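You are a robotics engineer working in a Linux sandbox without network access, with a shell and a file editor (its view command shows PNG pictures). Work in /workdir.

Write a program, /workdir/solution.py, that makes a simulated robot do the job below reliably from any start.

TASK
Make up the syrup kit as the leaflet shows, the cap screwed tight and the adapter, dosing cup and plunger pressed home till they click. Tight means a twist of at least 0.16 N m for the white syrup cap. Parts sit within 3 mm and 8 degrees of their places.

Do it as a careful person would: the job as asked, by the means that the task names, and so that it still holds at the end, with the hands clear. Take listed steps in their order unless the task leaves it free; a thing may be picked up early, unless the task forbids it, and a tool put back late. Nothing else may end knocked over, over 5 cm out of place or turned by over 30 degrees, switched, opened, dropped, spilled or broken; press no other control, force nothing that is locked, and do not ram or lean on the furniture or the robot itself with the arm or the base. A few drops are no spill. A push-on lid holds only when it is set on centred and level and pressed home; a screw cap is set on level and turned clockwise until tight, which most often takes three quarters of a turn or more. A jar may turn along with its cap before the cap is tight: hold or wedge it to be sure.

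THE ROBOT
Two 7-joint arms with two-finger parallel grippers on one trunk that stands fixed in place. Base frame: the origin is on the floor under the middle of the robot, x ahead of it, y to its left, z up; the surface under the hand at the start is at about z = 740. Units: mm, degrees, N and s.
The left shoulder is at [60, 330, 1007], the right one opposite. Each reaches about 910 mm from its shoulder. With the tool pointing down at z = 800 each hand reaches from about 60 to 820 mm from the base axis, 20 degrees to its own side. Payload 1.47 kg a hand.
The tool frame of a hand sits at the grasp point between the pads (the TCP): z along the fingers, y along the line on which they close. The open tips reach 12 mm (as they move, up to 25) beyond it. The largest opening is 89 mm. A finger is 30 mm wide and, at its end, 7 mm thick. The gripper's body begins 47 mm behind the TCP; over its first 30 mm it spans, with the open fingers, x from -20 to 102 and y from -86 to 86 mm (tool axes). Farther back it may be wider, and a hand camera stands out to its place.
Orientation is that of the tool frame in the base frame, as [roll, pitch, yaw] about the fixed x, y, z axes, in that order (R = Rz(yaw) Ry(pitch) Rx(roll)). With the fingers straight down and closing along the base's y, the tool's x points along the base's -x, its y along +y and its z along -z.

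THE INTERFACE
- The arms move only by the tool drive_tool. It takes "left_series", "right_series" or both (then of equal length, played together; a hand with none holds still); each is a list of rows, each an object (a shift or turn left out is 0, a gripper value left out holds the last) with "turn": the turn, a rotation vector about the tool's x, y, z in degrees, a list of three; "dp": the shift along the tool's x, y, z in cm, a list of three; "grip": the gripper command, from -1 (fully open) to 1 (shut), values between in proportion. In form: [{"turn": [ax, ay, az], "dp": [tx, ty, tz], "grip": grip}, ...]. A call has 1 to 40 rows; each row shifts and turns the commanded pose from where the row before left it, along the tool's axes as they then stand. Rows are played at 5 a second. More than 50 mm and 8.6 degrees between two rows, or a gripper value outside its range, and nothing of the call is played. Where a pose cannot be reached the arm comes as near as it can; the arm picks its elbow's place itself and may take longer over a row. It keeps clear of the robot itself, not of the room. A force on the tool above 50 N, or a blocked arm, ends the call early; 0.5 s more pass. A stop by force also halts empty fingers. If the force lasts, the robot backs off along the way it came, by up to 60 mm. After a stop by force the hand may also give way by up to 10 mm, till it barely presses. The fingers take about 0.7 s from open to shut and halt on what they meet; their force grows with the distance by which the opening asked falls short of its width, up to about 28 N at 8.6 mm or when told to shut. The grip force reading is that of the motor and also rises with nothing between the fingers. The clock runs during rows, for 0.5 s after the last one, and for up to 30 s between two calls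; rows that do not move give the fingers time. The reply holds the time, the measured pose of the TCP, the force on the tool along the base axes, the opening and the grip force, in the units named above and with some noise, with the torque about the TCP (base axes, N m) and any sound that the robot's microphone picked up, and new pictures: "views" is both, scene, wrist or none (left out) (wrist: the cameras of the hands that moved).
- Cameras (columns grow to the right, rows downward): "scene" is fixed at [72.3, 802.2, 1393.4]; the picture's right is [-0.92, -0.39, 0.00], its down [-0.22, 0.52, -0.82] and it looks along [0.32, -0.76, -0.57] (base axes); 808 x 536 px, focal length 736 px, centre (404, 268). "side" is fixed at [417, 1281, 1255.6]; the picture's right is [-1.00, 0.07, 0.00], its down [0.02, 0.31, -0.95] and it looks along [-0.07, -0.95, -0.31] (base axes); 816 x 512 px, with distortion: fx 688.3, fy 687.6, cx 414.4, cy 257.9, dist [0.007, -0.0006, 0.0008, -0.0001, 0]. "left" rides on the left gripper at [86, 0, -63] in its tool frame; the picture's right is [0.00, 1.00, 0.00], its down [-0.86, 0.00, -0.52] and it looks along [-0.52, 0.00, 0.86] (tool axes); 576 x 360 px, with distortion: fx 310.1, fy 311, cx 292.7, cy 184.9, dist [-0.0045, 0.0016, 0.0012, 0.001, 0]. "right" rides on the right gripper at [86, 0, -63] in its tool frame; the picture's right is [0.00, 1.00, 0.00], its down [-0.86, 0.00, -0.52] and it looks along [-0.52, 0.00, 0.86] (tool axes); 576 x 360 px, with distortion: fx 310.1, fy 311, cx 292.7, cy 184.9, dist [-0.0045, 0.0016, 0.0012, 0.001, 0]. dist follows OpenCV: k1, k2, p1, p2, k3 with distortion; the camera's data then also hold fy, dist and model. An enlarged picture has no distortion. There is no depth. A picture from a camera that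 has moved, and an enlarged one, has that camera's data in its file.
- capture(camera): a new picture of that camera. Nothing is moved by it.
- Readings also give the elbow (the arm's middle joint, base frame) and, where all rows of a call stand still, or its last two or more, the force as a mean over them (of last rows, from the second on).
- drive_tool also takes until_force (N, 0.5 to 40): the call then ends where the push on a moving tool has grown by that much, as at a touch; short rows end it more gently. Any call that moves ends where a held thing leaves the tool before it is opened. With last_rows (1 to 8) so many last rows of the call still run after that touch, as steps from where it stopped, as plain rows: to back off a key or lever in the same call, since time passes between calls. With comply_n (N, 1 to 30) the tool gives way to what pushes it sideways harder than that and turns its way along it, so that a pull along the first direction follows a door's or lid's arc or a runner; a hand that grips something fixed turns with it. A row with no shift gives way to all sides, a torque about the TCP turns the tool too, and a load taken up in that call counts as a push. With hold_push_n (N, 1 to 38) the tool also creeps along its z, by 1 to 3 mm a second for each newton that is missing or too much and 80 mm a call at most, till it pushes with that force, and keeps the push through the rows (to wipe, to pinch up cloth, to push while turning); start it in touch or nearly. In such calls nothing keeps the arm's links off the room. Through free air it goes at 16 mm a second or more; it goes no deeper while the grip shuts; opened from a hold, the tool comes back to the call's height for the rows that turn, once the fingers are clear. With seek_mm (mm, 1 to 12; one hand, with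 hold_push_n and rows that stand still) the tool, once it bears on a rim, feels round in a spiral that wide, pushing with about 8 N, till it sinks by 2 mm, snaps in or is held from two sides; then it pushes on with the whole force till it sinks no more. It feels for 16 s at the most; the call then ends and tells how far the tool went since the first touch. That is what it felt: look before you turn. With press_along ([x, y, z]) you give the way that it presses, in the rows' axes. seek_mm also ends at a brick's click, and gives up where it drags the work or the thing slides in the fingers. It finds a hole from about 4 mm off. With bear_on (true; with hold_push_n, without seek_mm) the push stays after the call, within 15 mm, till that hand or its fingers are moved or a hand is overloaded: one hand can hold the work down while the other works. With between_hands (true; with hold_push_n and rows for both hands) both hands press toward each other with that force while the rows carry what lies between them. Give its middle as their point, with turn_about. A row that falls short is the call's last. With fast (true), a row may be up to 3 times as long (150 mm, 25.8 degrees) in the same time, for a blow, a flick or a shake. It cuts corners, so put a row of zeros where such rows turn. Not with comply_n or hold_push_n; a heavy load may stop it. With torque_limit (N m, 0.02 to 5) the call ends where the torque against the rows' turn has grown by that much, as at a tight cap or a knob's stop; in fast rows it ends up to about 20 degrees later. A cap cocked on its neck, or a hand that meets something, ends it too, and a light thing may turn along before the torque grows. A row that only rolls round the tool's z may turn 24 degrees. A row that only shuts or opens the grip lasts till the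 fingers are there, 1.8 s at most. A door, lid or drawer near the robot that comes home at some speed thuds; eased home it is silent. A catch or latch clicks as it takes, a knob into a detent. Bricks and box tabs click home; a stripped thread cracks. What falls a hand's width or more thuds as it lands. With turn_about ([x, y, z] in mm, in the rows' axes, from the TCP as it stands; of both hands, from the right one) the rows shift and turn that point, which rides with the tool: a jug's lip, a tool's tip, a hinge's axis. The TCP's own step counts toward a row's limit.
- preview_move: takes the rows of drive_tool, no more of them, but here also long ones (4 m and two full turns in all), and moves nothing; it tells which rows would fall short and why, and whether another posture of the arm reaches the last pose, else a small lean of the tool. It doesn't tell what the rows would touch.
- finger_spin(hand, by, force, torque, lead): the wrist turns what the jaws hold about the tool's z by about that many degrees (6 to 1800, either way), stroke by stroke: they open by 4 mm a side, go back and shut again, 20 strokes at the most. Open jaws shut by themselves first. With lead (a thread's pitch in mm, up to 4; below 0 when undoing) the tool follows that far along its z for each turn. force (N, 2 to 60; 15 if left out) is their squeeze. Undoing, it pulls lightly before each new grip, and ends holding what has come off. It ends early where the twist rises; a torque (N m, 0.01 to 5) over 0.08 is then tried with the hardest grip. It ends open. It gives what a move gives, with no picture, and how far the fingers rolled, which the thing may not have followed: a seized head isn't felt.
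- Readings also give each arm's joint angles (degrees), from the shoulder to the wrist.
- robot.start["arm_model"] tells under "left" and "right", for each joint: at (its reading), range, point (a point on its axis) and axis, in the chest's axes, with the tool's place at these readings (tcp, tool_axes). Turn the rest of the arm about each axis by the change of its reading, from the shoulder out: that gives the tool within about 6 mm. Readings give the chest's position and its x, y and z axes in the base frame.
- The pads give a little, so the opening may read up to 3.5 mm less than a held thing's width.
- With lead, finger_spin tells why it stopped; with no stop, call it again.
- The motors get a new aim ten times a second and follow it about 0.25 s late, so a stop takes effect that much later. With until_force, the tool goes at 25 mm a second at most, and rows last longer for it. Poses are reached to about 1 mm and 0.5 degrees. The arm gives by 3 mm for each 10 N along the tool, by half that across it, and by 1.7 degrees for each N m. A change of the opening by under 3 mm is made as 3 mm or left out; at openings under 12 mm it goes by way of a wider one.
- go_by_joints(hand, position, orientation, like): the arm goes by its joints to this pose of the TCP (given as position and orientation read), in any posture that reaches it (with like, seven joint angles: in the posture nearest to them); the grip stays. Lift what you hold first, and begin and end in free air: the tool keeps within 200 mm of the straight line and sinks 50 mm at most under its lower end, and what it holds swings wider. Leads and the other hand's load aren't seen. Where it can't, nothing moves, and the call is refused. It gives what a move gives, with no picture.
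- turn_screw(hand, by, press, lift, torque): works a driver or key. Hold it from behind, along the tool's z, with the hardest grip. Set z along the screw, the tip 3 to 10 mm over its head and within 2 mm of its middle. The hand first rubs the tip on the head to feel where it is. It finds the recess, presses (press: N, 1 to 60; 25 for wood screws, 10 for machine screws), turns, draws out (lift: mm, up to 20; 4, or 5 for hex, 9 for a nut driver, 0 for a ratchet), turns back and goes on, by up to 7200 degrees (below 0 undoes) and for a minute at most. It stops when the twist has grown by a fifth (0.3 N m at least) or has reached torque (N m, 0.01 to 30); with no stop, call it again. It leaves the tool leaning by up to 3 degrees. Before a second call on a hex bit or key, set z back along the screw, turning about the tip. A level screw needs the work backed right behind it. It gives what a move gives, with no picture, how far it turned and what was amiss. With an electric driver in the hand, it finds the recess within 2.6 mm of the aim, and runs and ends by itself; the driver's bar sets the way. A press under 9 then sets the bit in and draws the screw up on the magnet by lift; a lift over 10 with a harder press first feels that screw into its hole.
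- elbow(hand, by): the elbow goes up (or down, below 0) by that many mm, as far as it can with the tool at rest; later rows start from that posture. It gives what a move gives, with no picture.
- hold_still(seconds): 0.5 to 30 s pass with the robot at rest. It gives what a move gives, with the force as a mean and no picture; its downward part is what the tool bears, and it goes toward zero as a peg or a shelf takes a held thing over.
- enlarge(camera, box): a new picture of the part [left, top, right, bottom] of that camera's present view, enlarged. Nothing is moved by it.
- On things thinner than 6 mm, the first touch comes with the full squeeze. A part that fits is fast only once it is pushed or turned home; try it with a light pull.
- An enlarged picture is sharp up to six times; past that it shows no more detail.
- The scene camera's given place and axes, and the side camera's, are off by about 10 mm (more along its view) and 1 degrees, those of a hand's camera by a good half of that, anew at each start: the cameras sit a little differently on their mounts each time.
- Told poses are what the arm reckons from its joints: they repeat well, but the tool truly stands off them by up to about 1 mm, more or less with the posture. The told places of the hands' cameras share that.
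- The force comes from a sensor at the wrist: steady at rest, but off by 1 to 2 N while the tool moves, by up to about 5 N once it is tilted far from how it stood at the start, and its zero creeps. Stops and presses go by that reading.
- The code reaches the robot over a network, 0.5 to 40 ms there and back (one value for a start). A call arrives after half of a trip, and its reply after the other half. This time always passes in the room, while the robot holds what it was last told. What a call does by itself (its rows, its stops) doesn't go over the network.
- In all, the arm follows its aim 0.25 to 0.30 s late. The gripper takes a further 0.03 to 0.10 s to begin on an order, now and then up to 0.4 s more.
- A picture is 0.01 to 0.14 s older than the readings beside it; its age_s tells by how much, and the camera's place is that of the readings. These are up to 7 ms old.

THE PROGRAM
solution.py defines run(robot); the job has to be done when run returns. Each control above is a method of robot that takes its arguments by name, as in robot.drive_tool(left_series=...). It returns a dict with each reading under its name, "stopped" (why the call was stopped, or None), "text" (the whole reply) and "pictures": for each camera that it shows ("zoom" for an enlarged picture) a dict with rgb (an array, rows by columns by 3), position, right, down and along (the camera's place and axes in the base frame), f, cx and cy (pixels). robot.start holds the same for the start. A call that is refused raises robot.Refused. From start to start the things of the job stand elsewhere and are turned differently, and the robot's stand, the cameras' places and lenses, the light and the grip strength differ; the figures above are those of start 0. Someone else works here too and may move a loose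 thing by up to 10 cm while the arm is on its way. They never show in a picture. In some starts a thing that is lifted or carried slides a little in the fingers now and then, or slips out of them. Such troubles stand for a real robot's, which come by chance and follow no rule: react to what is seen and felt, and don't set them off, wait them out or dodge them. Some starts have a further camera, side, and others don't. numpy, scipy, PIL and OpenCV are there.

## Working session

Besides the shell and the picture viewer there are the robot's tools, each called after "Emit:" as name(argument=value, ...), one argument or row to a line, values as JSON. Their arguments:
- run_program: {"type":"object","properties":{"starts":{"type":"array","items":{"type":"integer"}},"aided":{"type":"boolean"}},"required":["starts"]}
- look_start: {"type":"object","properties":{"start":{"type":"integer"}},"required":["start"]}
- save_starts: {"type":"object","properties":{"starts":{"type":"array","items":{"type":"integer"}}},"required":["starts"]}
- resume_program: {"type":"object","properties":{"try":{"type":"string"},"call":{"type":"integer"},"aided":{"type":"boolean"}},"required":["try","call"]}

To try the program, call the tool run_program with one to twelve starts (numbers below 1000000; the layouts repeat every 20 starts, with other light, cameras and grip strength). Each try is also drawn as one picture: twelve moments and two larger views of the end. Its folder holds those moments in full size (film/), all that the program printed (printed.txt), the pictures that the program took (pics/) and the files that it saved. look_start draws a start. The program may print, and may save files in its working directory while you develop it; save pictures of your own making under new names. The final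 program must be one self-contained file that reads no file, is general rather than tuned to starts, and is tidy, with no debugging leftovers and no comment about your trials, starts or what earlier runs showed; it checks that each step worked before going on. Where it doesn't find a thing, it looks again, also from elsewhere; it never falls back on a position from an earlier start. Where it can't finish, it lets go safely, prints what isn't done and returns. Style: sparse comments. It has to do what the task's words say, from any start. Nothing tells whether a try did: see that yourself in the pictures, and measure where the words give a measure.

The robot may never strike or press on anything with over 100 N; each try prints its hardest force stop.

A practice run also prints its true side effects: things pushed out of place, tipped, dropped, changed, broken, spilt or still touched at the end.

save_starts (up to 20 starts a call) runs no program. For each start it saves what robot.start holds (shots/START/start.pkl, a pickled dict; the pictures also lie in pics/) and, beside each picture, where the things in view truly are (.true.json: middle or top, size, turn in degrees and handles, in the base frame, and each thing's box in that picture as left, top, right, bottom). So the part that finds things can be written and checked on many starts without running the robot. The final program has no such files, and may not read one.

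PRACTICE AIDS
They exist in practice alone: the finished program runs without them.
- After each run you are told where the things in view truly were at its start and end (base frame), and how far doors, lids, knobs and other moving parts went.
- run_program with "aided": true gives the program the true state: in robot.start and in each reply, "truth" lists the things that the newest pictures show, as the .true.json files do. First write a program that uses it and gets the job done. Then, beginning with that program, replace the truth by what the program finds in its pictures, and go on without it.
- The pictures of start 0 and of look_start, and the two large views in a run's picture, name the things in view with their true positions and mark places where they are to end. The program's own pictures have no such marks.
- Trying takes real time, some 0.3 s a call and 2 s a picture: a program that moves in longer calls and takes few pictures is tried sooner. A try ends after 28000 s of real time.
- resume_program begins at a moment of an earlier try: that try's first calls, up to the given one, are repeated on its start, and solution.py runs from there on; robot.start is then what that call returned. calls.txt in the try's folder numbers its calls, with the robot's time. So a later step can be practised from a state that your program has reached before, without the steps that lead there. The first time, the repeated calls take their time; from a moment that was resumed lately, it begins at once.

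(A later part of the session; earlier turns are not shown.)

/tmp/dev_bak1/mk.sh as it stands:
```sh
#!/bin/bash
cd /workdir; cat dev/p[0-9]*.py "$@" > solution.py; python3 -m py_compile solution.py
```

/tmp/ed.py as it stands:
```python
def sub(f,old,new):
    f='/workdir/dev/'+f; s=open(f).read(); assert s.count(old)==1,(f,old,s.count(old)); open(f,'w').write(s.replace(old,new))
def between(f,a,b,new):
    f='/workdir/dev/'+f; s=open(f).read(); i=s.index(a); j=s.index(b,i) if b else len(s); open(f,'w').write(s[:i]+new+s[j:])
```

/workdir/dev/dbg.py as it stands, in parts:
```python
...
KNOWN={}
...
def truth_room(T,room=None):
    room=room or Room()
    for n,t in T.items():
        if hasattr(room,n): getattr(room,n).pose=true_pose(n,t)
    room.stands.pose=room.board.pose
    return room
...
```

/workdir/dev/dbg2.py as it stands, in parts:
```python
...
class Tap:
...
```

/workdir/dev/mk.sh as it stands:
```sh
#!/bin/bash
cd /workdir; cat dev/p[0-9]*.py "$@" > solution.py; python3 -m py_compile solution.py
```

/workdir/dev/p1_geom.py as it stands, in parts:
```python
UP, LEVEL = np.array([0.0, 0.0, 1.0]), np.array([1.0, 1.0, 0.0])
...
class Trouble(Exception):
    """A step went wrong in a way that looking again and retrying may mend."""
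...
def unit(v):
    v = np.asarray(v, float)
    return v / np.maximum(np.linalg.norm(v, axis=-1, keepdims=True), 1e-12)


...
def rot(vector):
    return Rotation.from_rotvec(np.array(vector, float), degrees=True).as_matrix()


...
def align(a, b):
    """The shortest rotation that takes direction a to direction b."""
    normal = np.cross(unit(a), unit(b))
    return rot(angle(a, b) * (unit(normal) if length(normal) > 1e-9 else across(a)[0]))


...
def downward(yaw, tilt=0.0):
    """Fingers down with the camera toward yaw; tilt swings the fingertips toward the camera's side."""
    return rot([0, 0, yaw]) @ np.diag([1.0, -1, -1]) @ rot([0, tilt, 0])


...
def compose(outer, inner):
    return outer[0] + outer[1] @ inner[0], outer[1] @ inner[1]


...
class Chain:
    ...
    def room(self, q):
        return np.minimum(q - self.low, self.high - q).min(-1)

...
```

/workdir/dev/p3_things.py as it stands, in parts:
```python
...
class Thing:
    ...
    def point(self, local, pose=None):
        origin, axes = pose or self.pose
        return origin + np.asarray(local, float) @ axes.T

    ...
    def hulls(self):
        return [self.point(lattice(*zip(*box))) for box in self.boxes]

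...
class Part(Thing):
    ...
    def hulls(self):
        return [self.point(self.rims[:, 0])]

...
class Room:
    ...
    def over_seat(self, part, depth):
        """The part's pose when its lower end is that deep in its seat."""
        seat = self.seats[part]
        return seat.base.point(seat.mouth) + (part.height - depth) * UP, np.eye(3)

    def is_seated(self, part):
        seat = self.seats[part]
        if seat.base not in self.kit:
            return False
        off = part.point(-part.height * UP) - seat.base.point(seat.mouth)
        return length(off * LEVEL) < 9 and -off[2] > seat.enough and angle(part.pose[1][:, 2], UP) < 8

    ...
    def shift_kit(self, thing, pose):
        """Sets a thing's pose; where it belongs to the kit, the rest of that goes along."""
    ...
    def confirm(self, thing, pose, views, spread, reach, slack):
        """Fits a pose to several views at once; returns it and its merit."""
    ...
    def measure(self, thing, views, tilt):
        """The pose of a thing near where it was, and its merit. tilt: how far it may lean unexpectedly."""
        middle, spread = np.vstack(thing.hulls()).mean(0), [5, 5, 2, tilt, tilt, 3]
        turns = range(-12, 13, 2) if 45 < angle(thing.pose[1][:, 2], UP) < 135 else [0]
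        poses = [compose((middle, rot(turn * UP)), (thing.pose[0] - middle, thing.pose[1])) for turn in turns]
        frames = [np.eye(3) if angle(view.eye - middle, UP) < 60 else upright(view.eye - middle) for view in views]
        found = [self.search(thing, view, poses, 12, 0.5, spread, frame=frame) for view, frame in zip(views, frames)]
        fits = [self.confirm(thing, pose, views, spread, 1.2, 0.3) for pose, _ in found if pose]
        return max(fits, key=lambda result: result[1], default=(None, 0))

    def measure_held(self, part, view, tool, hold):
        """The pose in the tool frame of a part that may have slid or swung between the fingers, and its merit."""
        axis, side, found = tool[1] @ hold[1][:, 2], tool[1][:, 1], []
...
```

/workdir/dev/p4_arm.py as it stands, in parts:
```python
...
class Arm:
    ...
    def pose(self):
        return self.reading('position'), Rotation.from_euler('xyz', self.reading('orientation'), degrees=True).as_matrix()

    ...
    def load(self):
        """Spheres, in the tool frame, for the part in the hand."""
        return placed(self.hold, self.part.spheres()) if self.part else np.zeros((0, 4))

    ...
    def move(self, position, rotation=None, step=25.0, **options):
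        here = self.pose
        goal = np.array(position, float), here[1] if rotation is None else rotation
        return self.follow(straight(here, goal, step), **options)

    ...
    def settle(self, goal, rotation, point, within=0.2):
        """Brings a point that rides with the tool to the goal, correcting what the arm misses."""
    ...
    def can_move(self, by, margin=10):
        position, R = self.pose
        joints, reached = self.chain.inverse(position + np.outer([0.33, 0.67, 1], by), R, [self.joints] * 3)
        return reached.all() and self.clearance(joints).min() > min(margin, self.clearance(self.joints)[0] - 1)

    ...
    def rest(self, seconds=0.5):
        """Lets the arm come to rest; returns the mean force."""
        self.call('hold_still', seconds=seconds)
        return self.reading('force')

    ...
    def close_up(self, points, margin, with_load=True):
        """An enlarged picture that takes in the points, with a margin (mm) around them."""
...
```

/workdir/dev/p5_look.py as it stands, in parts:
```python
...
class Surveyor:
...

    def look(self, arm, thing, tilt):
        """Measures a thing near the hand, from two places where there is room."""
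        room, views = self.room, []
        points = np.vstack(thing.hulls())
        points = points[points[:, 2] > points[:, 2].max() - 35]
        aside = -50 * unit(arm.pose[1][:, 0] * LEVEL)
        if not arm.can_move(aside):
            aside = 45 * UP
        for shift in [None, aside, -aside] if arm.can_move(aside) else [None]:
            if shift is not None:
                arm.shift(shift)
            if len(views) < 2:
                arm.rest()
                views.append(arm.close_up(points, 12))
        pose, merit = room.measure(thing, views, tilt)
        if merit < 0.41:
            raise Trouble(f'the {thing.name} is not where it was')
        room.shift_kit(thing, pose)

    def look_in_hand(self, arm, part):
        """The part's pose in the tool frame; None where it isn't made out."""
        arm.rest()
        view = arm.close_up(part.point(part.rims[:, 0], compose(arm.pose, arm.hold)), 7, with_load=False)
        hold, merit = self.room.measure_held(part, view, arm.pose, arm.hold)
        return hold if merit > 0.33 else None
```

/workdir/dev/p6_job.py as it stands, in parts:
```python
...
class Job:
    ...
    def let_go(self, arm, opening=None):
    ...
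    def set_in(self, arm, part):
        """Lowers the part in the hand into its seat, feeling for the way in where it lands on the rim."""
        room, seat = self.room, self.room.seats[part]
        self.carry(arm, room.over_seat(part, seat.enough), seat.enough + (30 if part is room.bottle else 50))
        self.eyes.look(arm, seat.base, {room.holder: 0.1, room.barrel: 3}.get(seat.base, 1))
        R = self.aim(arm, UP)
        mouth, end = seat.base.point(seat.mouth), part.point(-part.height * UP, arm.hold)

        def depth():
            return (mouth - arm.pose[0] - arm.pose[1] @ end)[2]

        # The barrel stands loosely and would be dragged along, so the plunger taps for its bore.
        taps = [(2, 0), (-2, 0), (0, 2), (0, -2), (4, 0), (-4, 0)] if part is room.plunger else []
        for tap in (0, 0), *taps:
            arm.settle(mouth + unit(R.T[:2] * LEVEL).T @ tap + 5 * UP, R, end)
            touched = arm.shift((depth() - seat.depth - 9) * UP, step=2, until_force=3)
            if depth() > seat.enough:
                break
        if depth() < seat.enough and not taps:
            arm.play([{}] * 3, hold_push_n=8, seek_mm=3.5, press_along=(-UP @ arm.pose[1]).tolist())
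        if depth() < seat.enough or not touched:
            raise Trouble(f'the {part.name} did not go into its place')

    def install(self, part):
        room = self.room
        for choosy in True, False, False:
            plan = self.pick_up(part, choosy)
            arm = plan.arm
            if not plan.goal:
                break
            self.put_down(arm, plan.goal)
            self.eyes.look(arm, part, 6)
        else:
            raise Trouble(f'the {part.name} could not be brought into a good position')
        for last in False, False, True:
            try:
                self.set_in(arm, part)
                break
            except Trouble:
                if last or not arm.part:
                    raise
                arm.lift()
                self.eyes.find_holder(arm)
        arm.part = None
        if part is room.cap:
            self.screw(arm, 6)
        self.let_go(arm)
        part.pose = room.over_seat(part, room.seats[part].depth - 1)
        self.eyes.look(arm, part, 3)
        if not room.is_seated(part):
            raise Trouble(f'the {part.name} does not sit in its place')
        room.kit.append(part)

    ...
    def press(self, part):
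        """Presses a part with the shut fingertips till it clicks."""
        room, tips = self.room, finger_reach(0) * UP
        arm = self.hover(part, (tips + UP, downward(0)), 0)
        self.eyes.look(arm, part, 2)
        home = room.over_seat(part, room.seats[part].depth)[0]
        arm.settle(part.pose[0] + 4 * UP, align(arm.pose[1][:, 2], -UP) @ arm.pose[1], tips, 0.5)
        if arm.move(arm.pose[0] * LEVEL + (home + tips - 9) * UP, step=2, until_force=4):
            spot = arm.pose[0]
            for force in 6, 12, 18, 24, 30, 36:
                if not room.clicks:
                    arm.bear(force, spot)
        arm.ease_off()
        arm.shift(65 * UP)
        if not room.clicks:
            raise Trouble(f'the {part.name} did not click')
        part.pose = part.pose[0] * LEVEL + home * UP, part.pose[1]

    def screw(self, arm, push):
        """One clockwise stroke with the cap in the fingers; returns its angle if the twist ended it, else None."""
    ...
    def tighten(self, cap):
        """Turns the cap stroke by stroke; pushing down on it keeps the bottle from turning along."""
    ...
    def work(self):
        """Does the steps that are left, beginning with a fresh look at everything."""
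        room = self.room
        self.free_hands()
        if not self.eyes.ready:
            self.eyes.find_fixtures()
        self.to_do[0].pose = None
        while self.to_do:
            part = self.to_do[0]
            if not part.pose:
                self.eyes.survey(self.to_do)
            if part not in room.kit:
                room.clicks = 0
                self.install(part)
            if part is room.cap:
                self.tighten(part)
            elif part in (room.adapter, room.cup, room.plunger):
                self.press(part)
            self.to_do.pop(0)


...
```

View /workdir/view/a.png

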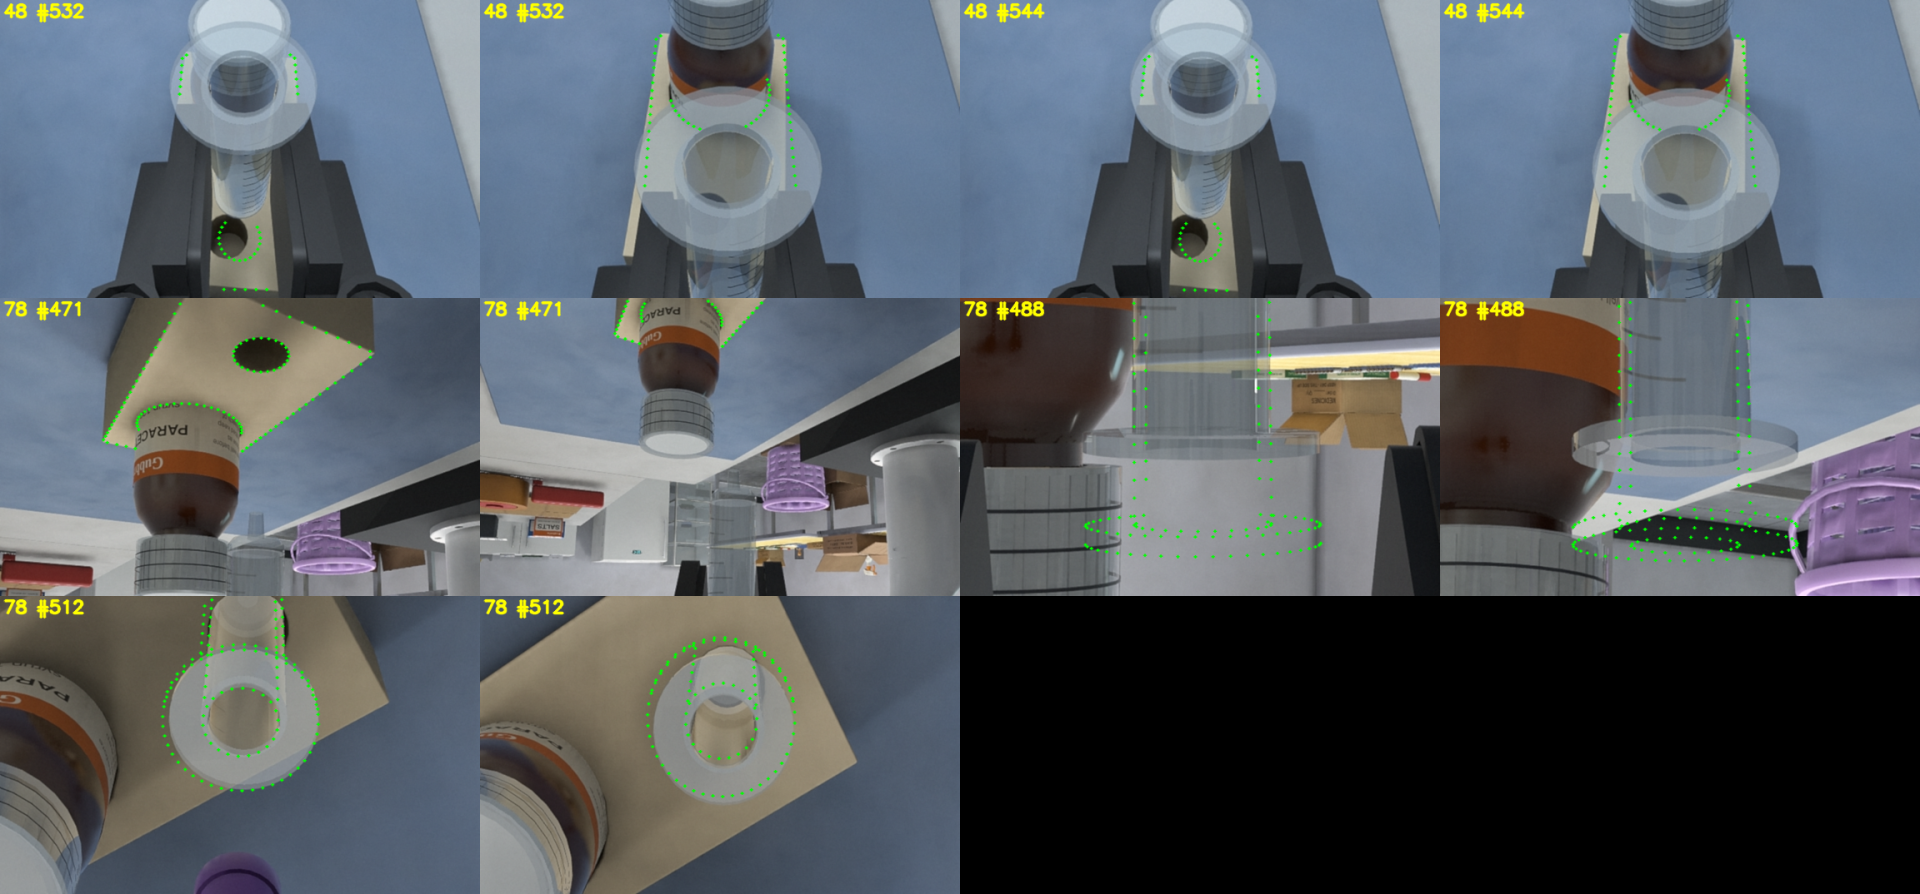

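```bash
cd /workdir; cat > /tmp/e8.py <<'EOF'
exec(open('/tmp/ed.py').read())
sub('p3_things.py','''        fits = [self.confirm(thing, pose, views, spread, 1.2, 0.3) for pose, _ in found if pose]
        return max(fits, key=lambda result: result[1], default=(None, 0))
''','''        fits = [self.confirm(thing, pose, views, spread, 1.2, 0.3) for pose, _ in found if pose]
        fits.append(self.confirm(thing, thing.pose, views, spread, 2.5, 0.3))
        return max(((pose, merit * np.interp(abs(pose[0] - thing.pose[0])[2], [5, 11], [1, 0.6])) for pose, merit in fits),
                   key=lambda result: result[1])
''')
between('p5_look.py','    def look(self, arm, thing, tilt):','    def look_in_hand','''    def look(self, arm, thing, tilt):
        """Measures a thing near the hand from two places, and from further ones while there is doubt."""
        room, (position, R) = self.room, arm.pose
        points = np.vstack(thing.hulls())
        points = points[points[:, 2] > points[:, 2].max() - 35]
        shifts = -50 * unit(R[:, 0] * LEVEL), 55 * R[:, 1] + 15 * UP, -55 * R[:, 1] + 15 * UP, 45 * UP
        arm.rest()
        views, best = [arm.close_up(points, 12)], (None, 0.41)
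        for shift in [shift for shift in shifts if arm.can_move(shift)] or [0 * UP]:
            arm.move(position + shift, R)
            arm.rest()
            views.append(arm.close_up(points, 12))
            arm.move(position, R)
            best = max(best, room.measure(thing, views[-2:], tilt), key=lambda found: found[1])
            if best[1] > 0.55:
                break
        if not best[0]:
            raise Trouble(f'the {thing.name} is not where it was')
        room.shift_kit(thing, best[0])

''')
sub('p6_job.py','(tips + UP, downward(0))','(tips + 5 * UP, downward(0))')
sub('p6_job.py','''        home = room.over_seat(part, room.seats[part].depth)[0]
''','''        lowest = min(room.home(part)[0][2], part.pose[0][2]) - 10
''')
sub('p6_job.py','(home + tips - 9) * UP, step=2','lowest * UP + tips, step=2')
sub('p6_job.py','''        part.pose = part.pose[0] * LEVEL + home * UP, part.pose[1]
''','')
sub('p6_job.py','''                self.press(part)
            self.to_do.pop(0)''','''                self.press(part)
            part.pose = part.pose[0] * LEVEL + room.home(part)[0] * UP, part.pose[1]
            self.to_do.pop(0)''')
sub('p3_things.py','''    def is_seated(self, part):''','''    def home(self, part):
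        return self.over_seat(part, self.seats[part].depth)

    def is_seated(self, part):''')
EOF
python3 /tmp/e8.py; grep -h -E 'look [lr] (adapter|cap|cup|plunger|barrel|bottle)' runs/035_start6*/log.txt | sed -E 's/ +/ /g' | awk '{print $4}' | sort | uniq -c; grep -h -A14 'set_in .* cap' runs/035_start6[03]/log.txt | sed -E 's/ +/ /g' | cut -c1-170
```

```text
     23 adapter
     20 barrel
     15 bottle
     31 cap
     15 cup
     15 plunger
#339 set_in left cap
 #348 look l adapter sup 0.83 [0.92 0.87] moved [ 0.91 -1.18 0.1 ] 0.2 err [-0.39 -1.39 -0.62] 0.5
 #350 look_in_hand l cap sup 0.92 [0.92 0.92] moved [ 0.13 0.3 -1.35] 0.2 err [-0.85 -0.72 -0.67] 0.4
 l drive t 461.2 [419.4, 69.8, 866.9] F [-0.4, -0.2, 0.8] Tz 0.01 w 31.3 stop 11 (left): FORCE
#355 screw left 
 -> None
 #367 look l cap sup 0.74 [0.83 0.35] moved [ 0.57 -0.27 2.07] 0.5 err [-0.82 -0.65 -0.35] 0.5
#367 tighten cap
 #376 look l cap sup 0.72 [0.82 0.8 ] moved [ 0.24 0.06 -0.22] 0.2 err [-0.58 -0.59 -0.57] 0.4
#382 screw left 
 -> None
 #398 look l cap sup 0.72 [0.84 0.77] moved [ 0.9 -1.04 -2.5 ] 0.1 err [-0.68 -0.64 -1.07] 0.3
#404 screw left 
 l drive t 552.3 [422.7, 69.0, 847.2] F [-0.8, 1.2, 2.0] Tz -0.01 w 31.3 stop 34 (left): the torque grew by the amount asked
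 -> 259.9
--
#258 set_in left cap
 #266 look l adapter sup 0.84 [0.94 0.94] moved [ 0.76 -0.95 -0.86] 0.0 err [-0.24 -0.02 -0.38] 0.2
 #268 look_in_hand l cap sup 0.97 [0.97 0.97] moved [-0.05 0.01 -0.82] 0.4 err [ 0.67 -0.21 -0.1 ] 0.4
 l drive t 361.7 [571.1, -42.9, 868.0] F [0.5, 0.3, 0.3] Tz 0.0 w 31.7 stop 10 (left): FORCE
#273 screw left 
 -> None
 #285 look l cap sup 0.79 [0.9 0.65] moved [-0.02 -0.87 2.14] 0.4 err [-1.26 0.11 -0.04] 0.4
#285 tighten cap
 #294 look l cap sup 0.76 [0.87 0.82] moved [0.42 0.6 0.15] 0.3 err [-0.84 0.72 0.11] 0.2
#300 screw left 
 -> None
 #316 look l cap sup 0.75 [0.84 0.32] moved [ 0.08 -1.01 -2.73] 0.0 err [-0.76 0.7 -0.62] 0.2
#322 screw left 
 l drive t 445.2 [571.0, -44.0, 859.0] F [0.6, 1.1, 0.9] Tz -0.02 w 31.2 stop 10 (left): the torque grew by the amount asked
 -> 63.39999999999999
```

```bash
cd /workdir; cat > /tmp/e9.py <<'EOF'
exec(open('/tmp/ed.py').read())
sub('p6_job.py','''            raise Trouble(f'the {part.name} did not go into its place')
''','''            raise Trouble(f'the {part.name} did not go into its place')
        part.pose = room.over_seat(part, min(depth(), seat.depth))
''')
sub('p6_job.py','''        part.pose = room.over_seat(part, room.seats[part].depth - 1)
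''','')
EOF
python3 /tmp/e9.py; dev/mk.sh dev/dbg.py dev/dbg2.py; time python3 /tmp/rp.py 035 barrel,holder 0.56 | cut -c1-150
```

```text
035_44 #473 look barr 0.52>0.52 err [ 0.2  0.4 -0.4] 2.0 end moved [ 0.2 -0.1 -0.6] 0.1
035_44 #506 held barr 0.50>0.50 err [0.1 0.4 0. ] 0.7 end moved [ 0.7  0.2 -0.2] 0.7
035_48 #514 look barr 0.52>0.52 err [0.6 0.1 0.3] 170.9 end moved [-0.4  3.3 -2.1] 2.2
035_48 #625 look barr 0.45>0.46 err [-0.1 -0.2 -2.8] 169.8 end moved [ 0.4  0.9 -0.5] 0.4
035_48 #642 held barr 0.49>0.44 err [-2.5  0.1 -1.3] 1.5 end moved [-0.1  0.8 -0.6] 0.5
035_61 #412 look barr 0.51>0.51 err [ 1.8 -1.2 -2.3] 9.7 end moved [-1.3 -1.1 -2.7] 0.3
035_61 #425 held barr 0.44>0.44 err [-4.3 -1.7 -5.5] 96.4 end moved [-5.1 -0.9  8.3] 10.3
035_61 #466 held barr 0.43>0.43 err [ 0.6 -1.   1.5] 0.4 end moved [-0.8  0.6  0.6] 0.5
035_61 #481 look barr 0.55>0.55 err [ 0.9 -0.1  0.6] 1.2 end moved [0.7 1.1 0.1] 1.2
035_63 #428 look barr 0.48>0.48 err [-0.   0.1 -0.2] 9.7 end moved [ 0.2 -1.1  0.7] 0.3
035_63 #443 held barr 0.55>0.54 err [-0.7 -0.6  0.7] 17.1 end moved [ 0.2 -1.  -0.4] 0.6
035_63 #467 look barr 0.52>0.52 err [0.3 0.2 1.5] 18.0 end moved [ 1.  -0.8  2.7] 3.5
035_63 #485 held barr 0.52>0.41 err [-0.2  1.1  4. ] 1.6 end moved [-0.5  0.7  0.9] 0.7
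035_66 #439 look barr 0.47>0.47 err [ 0.6 -0.5 -0.3] 2.6 end moved [0.2 0.3 0.8] 0.4
035_66 #458 held barr 0.54>0.54 err [-0.8 -0.9  4.9] 2.7 end moved [-1.9  1.6 -5.5] 3.7
035_66 #472 look barr 0.51>0.51 err [-1.3  2.1  0.2] 5.0 end moved [-1.7  2.5 -0.8] 1.6
035_67 #480 held barr 0.55>0.48 err [ 0.6 -0.4 -3.4] 0.4 end moved [2.1 0.  1.9] 0.5
035_78 #447 look barr 0.53>0.53 err [ 0.1  0.3 -0.8] 1.6 end moved [-3.1  1.3 -0.6] 1.7
035_78 #455 look barr 0.52>0.52 err [ 0.3  0.3 -1.8] 1.8 end moved [ 0.3 -0.  -1.3] 0.4
035_78 #473 held barr 0.44>0.44 err [-0.2  1.  -0.2] 0.1 end moved [ 0.6  0.4 -0.9] 1.0
035_78 #512 held barr 0.50>0.51 err [ 1.1 -0.2  7.4] 1.2 end moved [ 1.6 -3.6 -2.7] 1.2
mean 0.6961881794973562 92
real	0m13.744s
user	0m25.249s
sys	0m0.842s
```

```bash
cd /workdir; sed -n 264,276p runs/035_start63/calls.txt | cut -c1-160; python3 - <<'EOF'
import pickle,numpy as np
np.set_printoptions(precision=4,suppress=True)
D=pickle.load(open('runs/035_start63/data.pkl','rb'))
for d in D:
    if d.get('n') in (266,268): print(d['kind'],d['name'],d['pose'],d['hold'],d['views'][0]['mount'])
EOF
head -30 dev/c4.py
```

```text
264 352.0 s hold_still
265 352.1 s enlarge
266 353.1 s drive_tool
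267 354.2 s hold_still
268 354.2 s enlarge
269 356.9 s drive_tool
270 357.6 s drive_tool
271 358.4 s drive_tool
272 359.2 s drive_tool
273 361.7 s drive_tool
274 363.3 s drive_tool
275 367.9 s drive_tool
276 368.6 s drive_tool
look adapter (array([570.7573, -43.0202, 847.1188]), array([[ 1.    , -0.0001,  0.0035],
       [ 0.0001,  1.    , -0.0019],
       [-0.0035,  0.0019,  1.    ]])) (array([-0.0884,  0.    , 12.7205]), array([[ 0.8652, -0.5015, -0.0017],
       [-0.5015, -0.8651, -0.0017],
       [-0.0006,  0.0024, -1.    ]])) [-1.7264 -4.1757  4.4126 -0.0387  0.7765  0.2612]
look_in_hand cap (array([569.6693, -42.2106, 918.9035]), array([[ 1.    , -0.0018, -0.0011],
       [ 0.0017,  1.    , -0.0063],
       [ 0.0011,  0.0063,  1.    ]])) (array([-0.0884,  0.    , 12.7205]), array([[ 0.8652, -0.5015, -0.0017],
       [-0.5015, -0.8651, -0.0017],
       [-0.0006,  0.0024, -1.    ]])) [-1.7262 -4.1757  4.4135 -0.0387  0.7765  0.2612]
def run(robot):
    robot=Tap(robot); ROBOT.append(robot); job=Job(robot); room=truth_room(KNOWN,job.room); H=room.holder
    for a in sorted(job.arms,key=lambda a:-abs(a.pose[0][1])): a.park()
    a=job.arms[1]; out=[]
    for yaw in (-30,100):
        R=downward(yaw); p0=H.pose[0]+[0,0,110]; a.go(p0,R)
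        for d in ([0,0,0],[-50,0,0],[0,0,0],[0,40,0],[0,0,0],[0,-40,0],[0,0,0],[0,0,-70],[0,0,0],[-50,0,-70],[30,0,0],[0,0,0]):
            a.move(p0+R@d,R); a.rest(); r0=a.pose
            px,dep=a.pixels(H.hulls()[0][1::2]); lo=np.clip(px.min(0)-20,0,CAMERA_SIZE); hi=np.clip(px.max(0)+20,0,CAMERA_SIZE)
            r=robot.enlarge(camera=a.hand,box=[int(v) for v in (*lo,*hi)]); pic=r['pictures']['zoom']
            out.append(dict(d=d,pose=r0,pic=pic,screen=a.screen(),joints=a.joints,keys={k:v for k,v in r.items() if k.startswith('right')}))
    dump('data',dict(out=out,T=now_truth(),start={k:v for k,v in robot.start.items() if k!='pictures'}))
```

```bash
cd /workdir; cat > dev/c5.py <<'EOF'
def run(robot):
    robot=Tap(robot); ROBOT.append(robot); job=Job(robot); room=truth_room(KNOWN,job.room); arm=job.arms[0]
    arm.mount=np.array([-1.7262,-4.1757,4.4135,-0.0387,0.7765,0.2612])
    room.adapter.pose=np.array([570.76,-43.02,847.1]),np.eye(3)
    room.bottle.pose=np.array([570.76,-43.02,845.3]),np.eye(3)
    room.kit+=[room.bottle,room.adapter]
    cap=room.cap; cap.pose=None; arm.part=cap; arm.hold=np.array([-0.09,0,12.72]),downward(0)
    R=align(arm.pose[1][:,2],-UP)@arm.pose[1]; R=R@rot([7,0,0])
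    end=cap.point(-20*UP,arm.hold)
    arm.settle(room.adapter.pose[0]+5*UP,R,cap.point(-10*UP,arm.hold)+0*UP,0.3) if False else arm.settle(room.adapter.pose[0]+5*UP-R@[0,0,1]*0+(R@[0,0,12])*LEVEL,R,end)
    arm.shift(-30*UP,step=2,until_force=3)
    print('set',arm.pose[0],compose(arm.pose,arm.hold)[0])
    arm.part=None
    print(job.screw(arm,12))
    job.let_go(arm); cap.pose=room.over_seat(cap,14)
    def st():
        r=robot.capture(camera='left'); print([(t['name'],t['centre'],t['tilt']) for t in r['truth'] if t['name'].split()[-1] in('cap','bottle')])
    st(); job.eyes.look(arm,cap,3); room.kit.append(cap)
    try: job.tighten(cap)
    except Trouble as e: print(e)
    st(); job.eyes.look(arm,cap,3)
EOF
sed '/^_run=run/,$d' dev/dbg2.py > /tmp/dbg3.py; dev/mk.sh dev/dbg.py /tmp/dbg3.py dev/c5.py
```

```text
(no output)
```

Emit:
resume_program(
  try="035_start63",
  call=268,
  aided=true,
)

```text
start 63: the program ran to its end; ended at 486 s after 94 calls; force stops 0; side effects: none; picture: runs/036_start63/film.png
truly, at the start (base frame, mm): beige kit holder middle [571.0, -65.0, 766.0], turned -88.0 degrees; brown syrup bottle middle [533.0, 48.0, 795.0], turned 178.0 degrees; oral syringe barrel middle [695.0, -94.0, 755.0], turned 44.0 degrees; teal neck adapter middle [594.0, 214.0, 754.0], turned 43.0 degrees; white syrup cap middle [508.0, 129.0, 758.0], turned 146.0 degrees; clear dosing cup middle [597.0, -283.0, 759.0], turned -39.0 degrees; purple plunger middle [507.0, -243.0, 788.0], turned -88.0 degrees; syrup work board middle [541.0, -67.0, 757.0], turned -88.0 degrees
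truly, at the end (base frame, mm): beige kit holder middle [576.0, -63.0, 766.0], turned -90.0 degrees; brown syrup bottle middle [576.0, -42.0, 799.0], turned 136.0 degrees; oral syringe barrel middle [695.0, -94.0, 755.0], turned 44.0 degrees; teal neck adapter middle [576.0, -42.0, 841.0], turned -14.0 degrees; white syrup cap middle [576.0, -42.0, 841.0], turned -115.0 degrees; clear dosing cup middle [597.0, -283.0, 759.0], turned -39.0 degrees; purple plunger middle [507.0, -243.0, 788.0], turned -88.0 degrees; syrup work board middle [541.0, -67.0, 757.0], turned -88.0 degrees; syrup leaflet middle [855.0, 13.0, 873.0], turned -85.0 degrees
     l drive t 360.5 [570.0, -45.9, 881.0] F [0.7, 0.2, -0.4] Tz 0.02 w 31.7 stop 5 (left): FORCE
set [570.  -45.9 881. ] [570.75 -44.55 868.37]
#5 screw left 
   -> None
None
[('brown syrup bottle', [575.0, -40.0, 799.0], 0), ('white syrup cap', [575.0, -40.0, 845.0], 0)]
  #19 look l cap sup 0.76 [0.92 0.86] moved [3.54 3.76 1.22] 0.5 err [-0.7   0.74 -0.68] 0.5
#19 tighten cap
  #28 look l cap sup 0.76 [0.84 0.84] moved [0.5  0.33 0.15] 0.5 err [-0.2   1.07 -0.53] 0.2
#34 screw left 
   -> None
  #50 look l cap sup 0.75 [0.89 0.36] moved [ 0.38 -0.5  -2.56] 0.1 err [-0.82  0.57 -0.09] 0.2
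#56 screw left 
     l drive t 449.3 [574.3, -40.3, 860.7] F [0.7, 0.7, 1.2] Tz -0.01 w 30.7 stop 18 (left): the torque grew by the amount asked
   -> 127.7
  #72 look l cap sup 0.77 [0.88 0.87] moved [-0.59 -0.37 -1.13] 0.2 err [-0.41  1.2  -0.21] 0.3
#78 screw left 
     l drive t 477.3 [574.7, -39.8, 857.1] F [0.7, 0.7, 1.0] Tz -0.02 w 30.7 stop 4 (left): the torque grew by the amount asked
   -> 20.900000000000006
[('brown syrup bottle', [576.0, -42.0, 799.0], 0), ('white syrup cap', [576.0, -42.0, 841.0], 0)]
  #94 look l cap sup 0.76 [0.89 0.49] moved [ 0.88 -1.43 -0.07] 0.4 err [-0.53  0.76 -0.28] 0.2
```

```bash
cd /workdir; dev/mk.sh dev/dbg.py dev/dbg2.py
```

```text
(no output)
```

Emit:
run_program(
  starts=[78,48,42,88,62,65,69,70,73,74],
  aided=true,
)

```text
start 78: the program ran to its end; ended at 1266 s after 985 calls; force stops 0; side effects: none; picture: runs/037_start78/film.png
truly, at the start (base frame, mm): beige kit holder middle [466.0, 176.0, 766.0], turned -87.0 degrees; brown syrup bottle middle [389.0, 287.0, 795.0], turned 174.0 degrees; oral syringe barrel middle [544.0, 49.0, 758.0], turned 150.0 degrees; teal neck adapter middle [592.0, 216.0, 750.0], turned 5.0 degrees; white syrup cap middle [575.0, 169.0, 758.0], turned -15.0 degrees; clear dosing cup middle [445.0, 73.0, 759.0], turned -10.0 degrees; purple plunger middle [406.0, -3.0, 788.0], turned -87.0 degrees; syrup work board middle [436.0, 174.0, 757.0], turned -87.0 degrees; syrup leaflet middle [742.0, 28.0, 873.0], turned -87.0 degrees
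truly, at the end (base frame, mm): beige kit holder middle [476.0, 168.0, 766.0], turned -88.0 degrees; brown syrup bottle middle [476.0, 189.0, 799.0], turned 85.0 degrees; oral syringe barrel middle [478.0, 134.0, 790.0], turned -163.0 degrees; teal neck adapter middle [476.0, 189.0, 841.0], turned 89.0 degrees; white syrup cap middle [476.0, 189.0, 841.0], turned 143.0 degrees; clear dosing cup middle [476.0, 189.0, 842.0], turned -23.0 degrees; purple plunger middle [478.0, 134.0, 803.0], turned -72.0 degrees; syrup work board middle [436.0, 174.0, 757.0], turned -87.0 degrees
Setback: the bottle slipped out of the fingers
Setback: the adapter slipped out of the fingers
Setback: the fingers did not shut on the cup
Setback: the barrel did not go into its place
The kit is made up.

start 48: the program ran to its end; ended at 716 s after 531 calls; force stops 0; side effects: none; picture: runs/037_start48/film.png
truly, at the start (base frame, mm): beige kit holder middle [465.0, 126.0, 766.0], turned -91.0 degrees; brown syrup bottle middle [457.0, 6.0, 795.0], turned 152.0 degrees; oral syringe barrel middle [627.0, 144.0, 750.0], turned -21.0 degrees; teal neck adapter middle [429.0, 420.0, 754.0], turned -100.0 degrees; white syrup cap middle [549.0, 408.0, 758.0], turned -21.0 degrees; clear dosing cup middle [311.0, -39.0, 759.0], turned -128.0 degrees; purple plunger middle [391.0, -48.0, 788.0], turned -91.0 degrees; syrup work board middle [435.0, 126.0, 757.0], turned -91.0 degrees; syrup leaflet middle [744.0, 25.0, 873.0], turned -92.0 degrees
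truly, at the end (base frame, mm): beige kit holder middle [467.0, 130.0, 766.0], turned -89.0 degrees; brown syrup bottle middle [467.0, 152.0, 799.0], turned 106.0 degrees; oral syringe barrel middle [468.0, 96.0, 790.0], turned 54.0 degrees; teal neck adapter middle [467.0, 152.0, 841.0], turned 153.0 degrees; white syrup cap middle [467.0, 152.0, 841.0], turned 64.0 degrees; clear dosing cup middle [467.0, 152.0, 842.0], turned -130.0 degrees; purple plunger middle [468.0, 96.0, 803.0], turned -76.0 degrees; syrup work board middle [435.0, 126.0, 757.0], turned -91.0 degrees
The kit is made up.

start 42: the program ran to its end; ended at 726 s after 553 calls; force stops 0; side effects: none; picture: runs/037_start42/film.png
truly, at the start (base frame, mm): beige kit holder middle [584.0, -128.0, 766.0], turned -91.0 degrees; brown syrup bottle middle [685.0, -202.0, 795.0], turned 12.0 degrees; oral syringe barrel middle [612.0, -344.0, 758.0], turned 126.0 degrees; teal neck adapter middle [621.0, 143.0, 754.0], turned -53.0 degrees; white syrup cap middle [455.0, -39.0, 758.0], turned -70.0 degrees; clear dosing cup middle [611.0, -415.0, 759.0], turned 85.0 degrees; purple plunger middle [509.0, -301.0, 788.0], turned -91.0 degrees; syrup work board middle [554.0, -127.0, 757.0], turned -91.0 degrees
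truly, at the end (base frame, mm): beige kit holder middle [588.0, -128.0, 766.0], turned -94.0 degrees; brown syrup bottle middle [591.0, -106.0, 799.0], turned -76.0 degrees; oral syringe barrel middle [585.0, -162.0, 790.0], turned -129.0 degrees; teal neck adapter middle [591.0, -106.0, 841.0], turned 175.0 degrees; white syrup cap middle [591.0, -106.0, 841.0], turned 15.0 degrees; clear dosing cup middle [591.0, -106.0, 842.0], turned 118.0 degrees; purple plunger middle [584.0, -162.0, 803.0], turned -78.0 degrees
The kit is made up.

start 88: the program ran to its end; ended at 905 s after 726 calls; force stops 0; side effects: none; picture: runs/037_start88/film.png
truly, at the start (base frame, mm): beige kit holder middle [465.0, 126.0, 766.0], turned -91.0 degrees; brown syrup bottle middle [457.0, 6.0, 795.0], turned 152.0 degrees; oral syringe barrel middle [627.0, 144.0, 750.0], turned -21.0 degrees; teal neck adapter middle [429.0, 420.0, 754.0], turned -100.0 degrees; white syrup cap middle [549.0, 408.0, 758.0], turned -21.0 degrees; clear dosing cup middle [311.0, -39.0, 759.0], turned -127.0 degrees; purple plunger middle [391.0, -48.0, 788.0], turned -91.0 degrees; syrup work board middle [435.0, 127.0, 757.0], turned -91.0 degrees; syrup leaflet middle [744.0, 25.0, 873.0], turned -92.0 degrees
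truly, at the end (base frame, mm): beige kit holder middle [469.0, 124.0, 766.0], turned -97.0 degrees; brown syrup bottle middle [472.0, 145.0, 799.0], turned -152.0 degrees; oral syringe barrel middle [465.0, 89.0, 790.0], turned -1.0 degrees; teal neck adapter middle [472.0, 145.0, 841.0], turned -104.0 degrees; white syrup cap middle [472.0, 145.0, 841.0], turned -179.0 degrees; clear dosing cup middle [472.0, 145.0, 842.0], turned -128.0 degrees; purple plunger middle [465.0, 89.0, 803.0], turned -76.0 degrees; syrup work board middle [435.0, 126.0, 757.0], turned -91.0 degrees
Setback: the cap has moved
The kit is made up.

start 62: the program ran to its end; ended at 672 s after 530 calls; force stops 0; side effects: none; picture: runs/037_start62/film.png
truly, at the start (base frame, mm): beige kit holder middle [584.0, -128.0, 766.0], turned -91.0 degrees; brown syrup bottle middle [685.0, -202.0, 795.0], turned 12.0 degrees; oral syringe barrel middle [612.0, -344.0, 758.0], turned 126.0 degrees; teal neck adapter middle [621.0, 143.0, 754.0], turned -53.0 degrees; white syrup cap middle [455.0, -39.0, 758.0], turned -70.0 degrees; clear dosing cup middle [611.0, -415.0, 759.0], turned 85.0 degrees; purple plunger middle [509.0, -301.0, 788.0], turned -91.0 degrees; syrup work board middle [554.0, -127.0, 757.0], turned -91.0 degrees
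truly, at the end (base frame, mm): beige kit holder middle [586.0, -126.0, 766.0], turned -92.0 degrees; brown syrup bottle middle [588.0, -103.0, 799.0], turned 12.0 degrees; oral syringe barrel middle [584.0, -160.0, 790.0], turned -130.0 degrees; teal neck adapter middle [588.0, -103.0, 841.0], turned -94.0 degrees; white syrup cap middle [588.0, -103.0, 841.0], turned 102.0 degrees; clear dosing cup middle [588.0, -103.0, 842.0], turned 118.0 degrees; purple plunger middle [584.0, -160.0, 803.0], turned -77.0 degrees
The kit is made up.

start 65: the program ran to its end; ended at 699 s after 542 calls; force stops 0; side effects: none; picture: runs/037_start65/film.png
truly, at the start (base frame, mm): beige kit holder middle [512.0, 20.0, 766.0], turned -91.0 degrees; brown syrup bottle middle [521.0, -98.0, 795.0], turned -177.0 degrees; oral syringe barrel middle [387.0, -147.0, 758.0], turned -34.0 degrees; teal neck adapter middle [655.0, -2.0, 746.0], turned -109.0 degrees; white syrup cap middle [451.0, 114.0, 758.0], turned -93.0 degrees; clear dosing cup middle [385.0, -41.0, 759.0], turned 33.0 degrees; purple plunger middle [439.0, -153.0, 788.0], turned -91.0 degrees; syrup work board middle [482.0, 21.0, 757.0], turned -91.0 degrees
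truly, at the end (base frame, mm): beige kit holder middle [510.0, 22.0, 766.0], turned -92.0 degrees; brown syrup bottle middle [510.0, 45.0, 799.0], turned 161.0 degrees; oral syringe barrel middle [508.0, -12.0, 790.0], turned -127.0 degrees; teal neck adapter middle [510.0, 45.0, 841.0], turned -176.0 degrees; white syrup cap middle [510.0, 45.0, 841.0], turned 45.0 degrees; clear dosing cup middle [510.0, 45.0, 842.0], turned 36.0 degrees; purple plunger middle [507.0, -13.0, 803.0], turned -92.0 degrees
The kit is made up.

start 69: the program ran to its end; ended at 838 s after 660 calls; force stops 0; side effects: none; picture: runs/037_start69/film.png
truly, at the start (base frame, mm): beige kit holder middle [511.0, -20.0, 766.0], turned -89.0 degrees; brown syrup bottle middle [605.0, 101.0, 795.0], turned 51.0 degrees; oral syringe barrel middle [455.0, -4.0, 758.0], turned -1.0 degrees; teal neck adapter middle [508.0, 157.0, 754.0], turned 47.0 degrees; white syrup cap middle [342.0, -22.0, 758.0], turned 38.0 degrees; clear dosing cup middle [404.0, -267.0, 759.0], turned 30.0 degrees; purple plunger middle [444.0, -196.0, 788.0], turned -89.0 degrees; syrup work board middle [481.0, -20.0, 757.0], turned -89.0 degrees
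truly, at the end (base frame, mm): beige kit holder middle [515.0, -21.0, 766.0], turned -94.0 degrees; brown syrup bottle middle [518.0, 1.0, 799.0], turned -179.0 degrees; oral syringe barrel middle [514.0, -55.0, 790.0], turned 163.0 degrees; teal neck adapter middle [518.0, 1.0, 841.0], turned 151.0 degrees; white syrup cap middle [518.0, 1.0, 841.0], turned -28.0 degrees; clear dosing cup middle [518.0, 1.0, 842.0], turned 29.0 degrees; purple plunger middle [514.0, -55.0, 803.0], turned -72.0 degrees
Setback: the bottle slipped out of the fingers
The kit is made up.

start 70: the program ran to its end; ended at 706 s after 545 calls; force stops 0; side effects: none; picture: runs/037_start70/film.png
truly, at the start (base frame, mm): beige kit holder middle [419.0, -191.0, 766.0], turned -94.0 degrees; brown syrup bottle middle [282.0, -110.0, 795.0], turned 127.0 degrees; oral syringe barrel middle [514.0, -176.0, 758.0], turned -167.0 degrees; teal neck adapter middle [447.0, -274.0, 754.0], turned 85.0 degrees; white syrup cap middle [490.0, 87.0, 758.0], turned 55.0 degrees; clear dosing cup middle [517.0, -369.0, 759.0], turned 178.0 degrees; purple plunger middle [336.0, -360.0, 788.0], turned -94.0 degrees; syrup leaflet middle [724.0, -119.0, 873.0], turned -102.0 degrees; syrup work board middle [389.0, -189.0, 757.0], turned -94.0 degrees
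truly, at the end (base frame, mm): beige kit holder middle [421.0, -189.0, 766.0], turned -97.0 degrees; brown syrup bottle middle [424.0, -168.0, 799.0], turned 28.0 degrees; oral syringe barrel middle [417.0, -224.0, 790.0], turned 168.0 degrees; teal neck adapter middle [424.0, -168.0, 841.0], turned 106.0 degrees; white syrup cap middle [424.0, -168.0, 841.0], turned 149.0 degrees; clear dosing cup middle [424.0, -168.0, 842.0], turned -164.0 degrees; purple plunger middle [417.0, -224.0, 803.0], turned -80.0 degrees; syrup work board middle [389.0, -188.0, 757.0], turned -94.0 degrees
The kit is made up.

start 73: the program ran to its end; ended at 706 s after 538 calls; force stops 0; side effects: none; picture: runs/037_start73/film.png
truly, at the start (base frame, mm): beige kit holder middle [485.0, -5.0, 766.0], turned -88.0 degrees; brown syrup bottle middle [511.0, 245.0, 795.0], turned -70.0 degrees; oral syringe barrel middle [475.0, 193.0, 758.0], turned 93.0 degrees; teal neck adapter middle [359.0, 113.0, 754.0], turned 152.0 degrees; white syrup cap middle [595.0, 154.0, 758.0], turned -168.0 degrees; clear dosing cup middle [573.0, -319.0, 759.0], turned -178.0 degrees; purple plunger middle [419.0, -182.0, 788.0], turned -88.0 degrees; syrup work board middle [455.0, -6.0, 757.0], turned -88.0 degrees; syrup leaflet middle [764.0, 23.0, 873.0], turned -93.0 degrees
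truly, at the end (base frame, mm): beige kit holder middle [485.0, -5.0, 766.0], turned -90.0 degrees; brown syrup bottle middle [485.0, 16.0, 799.0], turned -106.0 degrees; oral syringe barrel middle [486.0, -39.0, 790.0], turned 124.0 degrees; teal neck adapter middle [484.0, 16.0, 841.0], turned 129.0 degrees; white syrup cap middle [484.0, 16.0, 841.0], turned -19.0 degrees; clear dosing cup middle [484.0, 16.0, 842.0], turned -133.0 degrees; purple plunger middle [486.0, -39.0, 803.0], turned -74.0 degrees
The kit is made up.

start 74: the program ran to its end; ended at 739 s after 570 calls; force stops 0; side effects: none; picture: runs/037_start74/film.png
truly, at the start (base frame, mm): beige kit holder middle [521.0, 116.0, 766.0], turned -87.0 degrees; brown syrup bottle middle [362.0, 126.0, 795.0], turned 58.0 degrees; oral syringe barrel middle [582.0, 71.0, 758.0], turned -146.0 degrees; teal neck adapter middle [584.0, 272.0, 754.0], turned -51.0 degrees; white syrup cap middle [471.0, 256.0, 758.0], turned 115.0 degrees; clear dosing cup middle [452.0, 152.0, 759.0], turned 76.0 degrees; purple plunger middle [459.0, -63.0, 788.0], turned -87.0 degrees; syrup work board middle [491.0, 114.0, 757.0], turned -87.0 degrees
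truly, at the end (base frame, mm): beige kit holder middle [523.0, 114.0, 766.0], turned -89.0 degrees; brown syrup bottle middle [524.0, 136.0, 799.0], turned 34.0 degrees; oral syringe barrel middle [523.0, 81.0, 790.0], turned 180.0 degrees; teal neck adapter middle [524.0, 136.0, 841.0], turned -91.0 degrees; white syrup cap middle [524.0, 136.0, 841.0], turned -81.0 degrees; clear dosing cup middle [524.0, 136.0, 842.0], turned 46.0 degrees; purple plunger middle [523.0, 82.0, 803.0], turned -72.0 degrees
The kit is made up.
```

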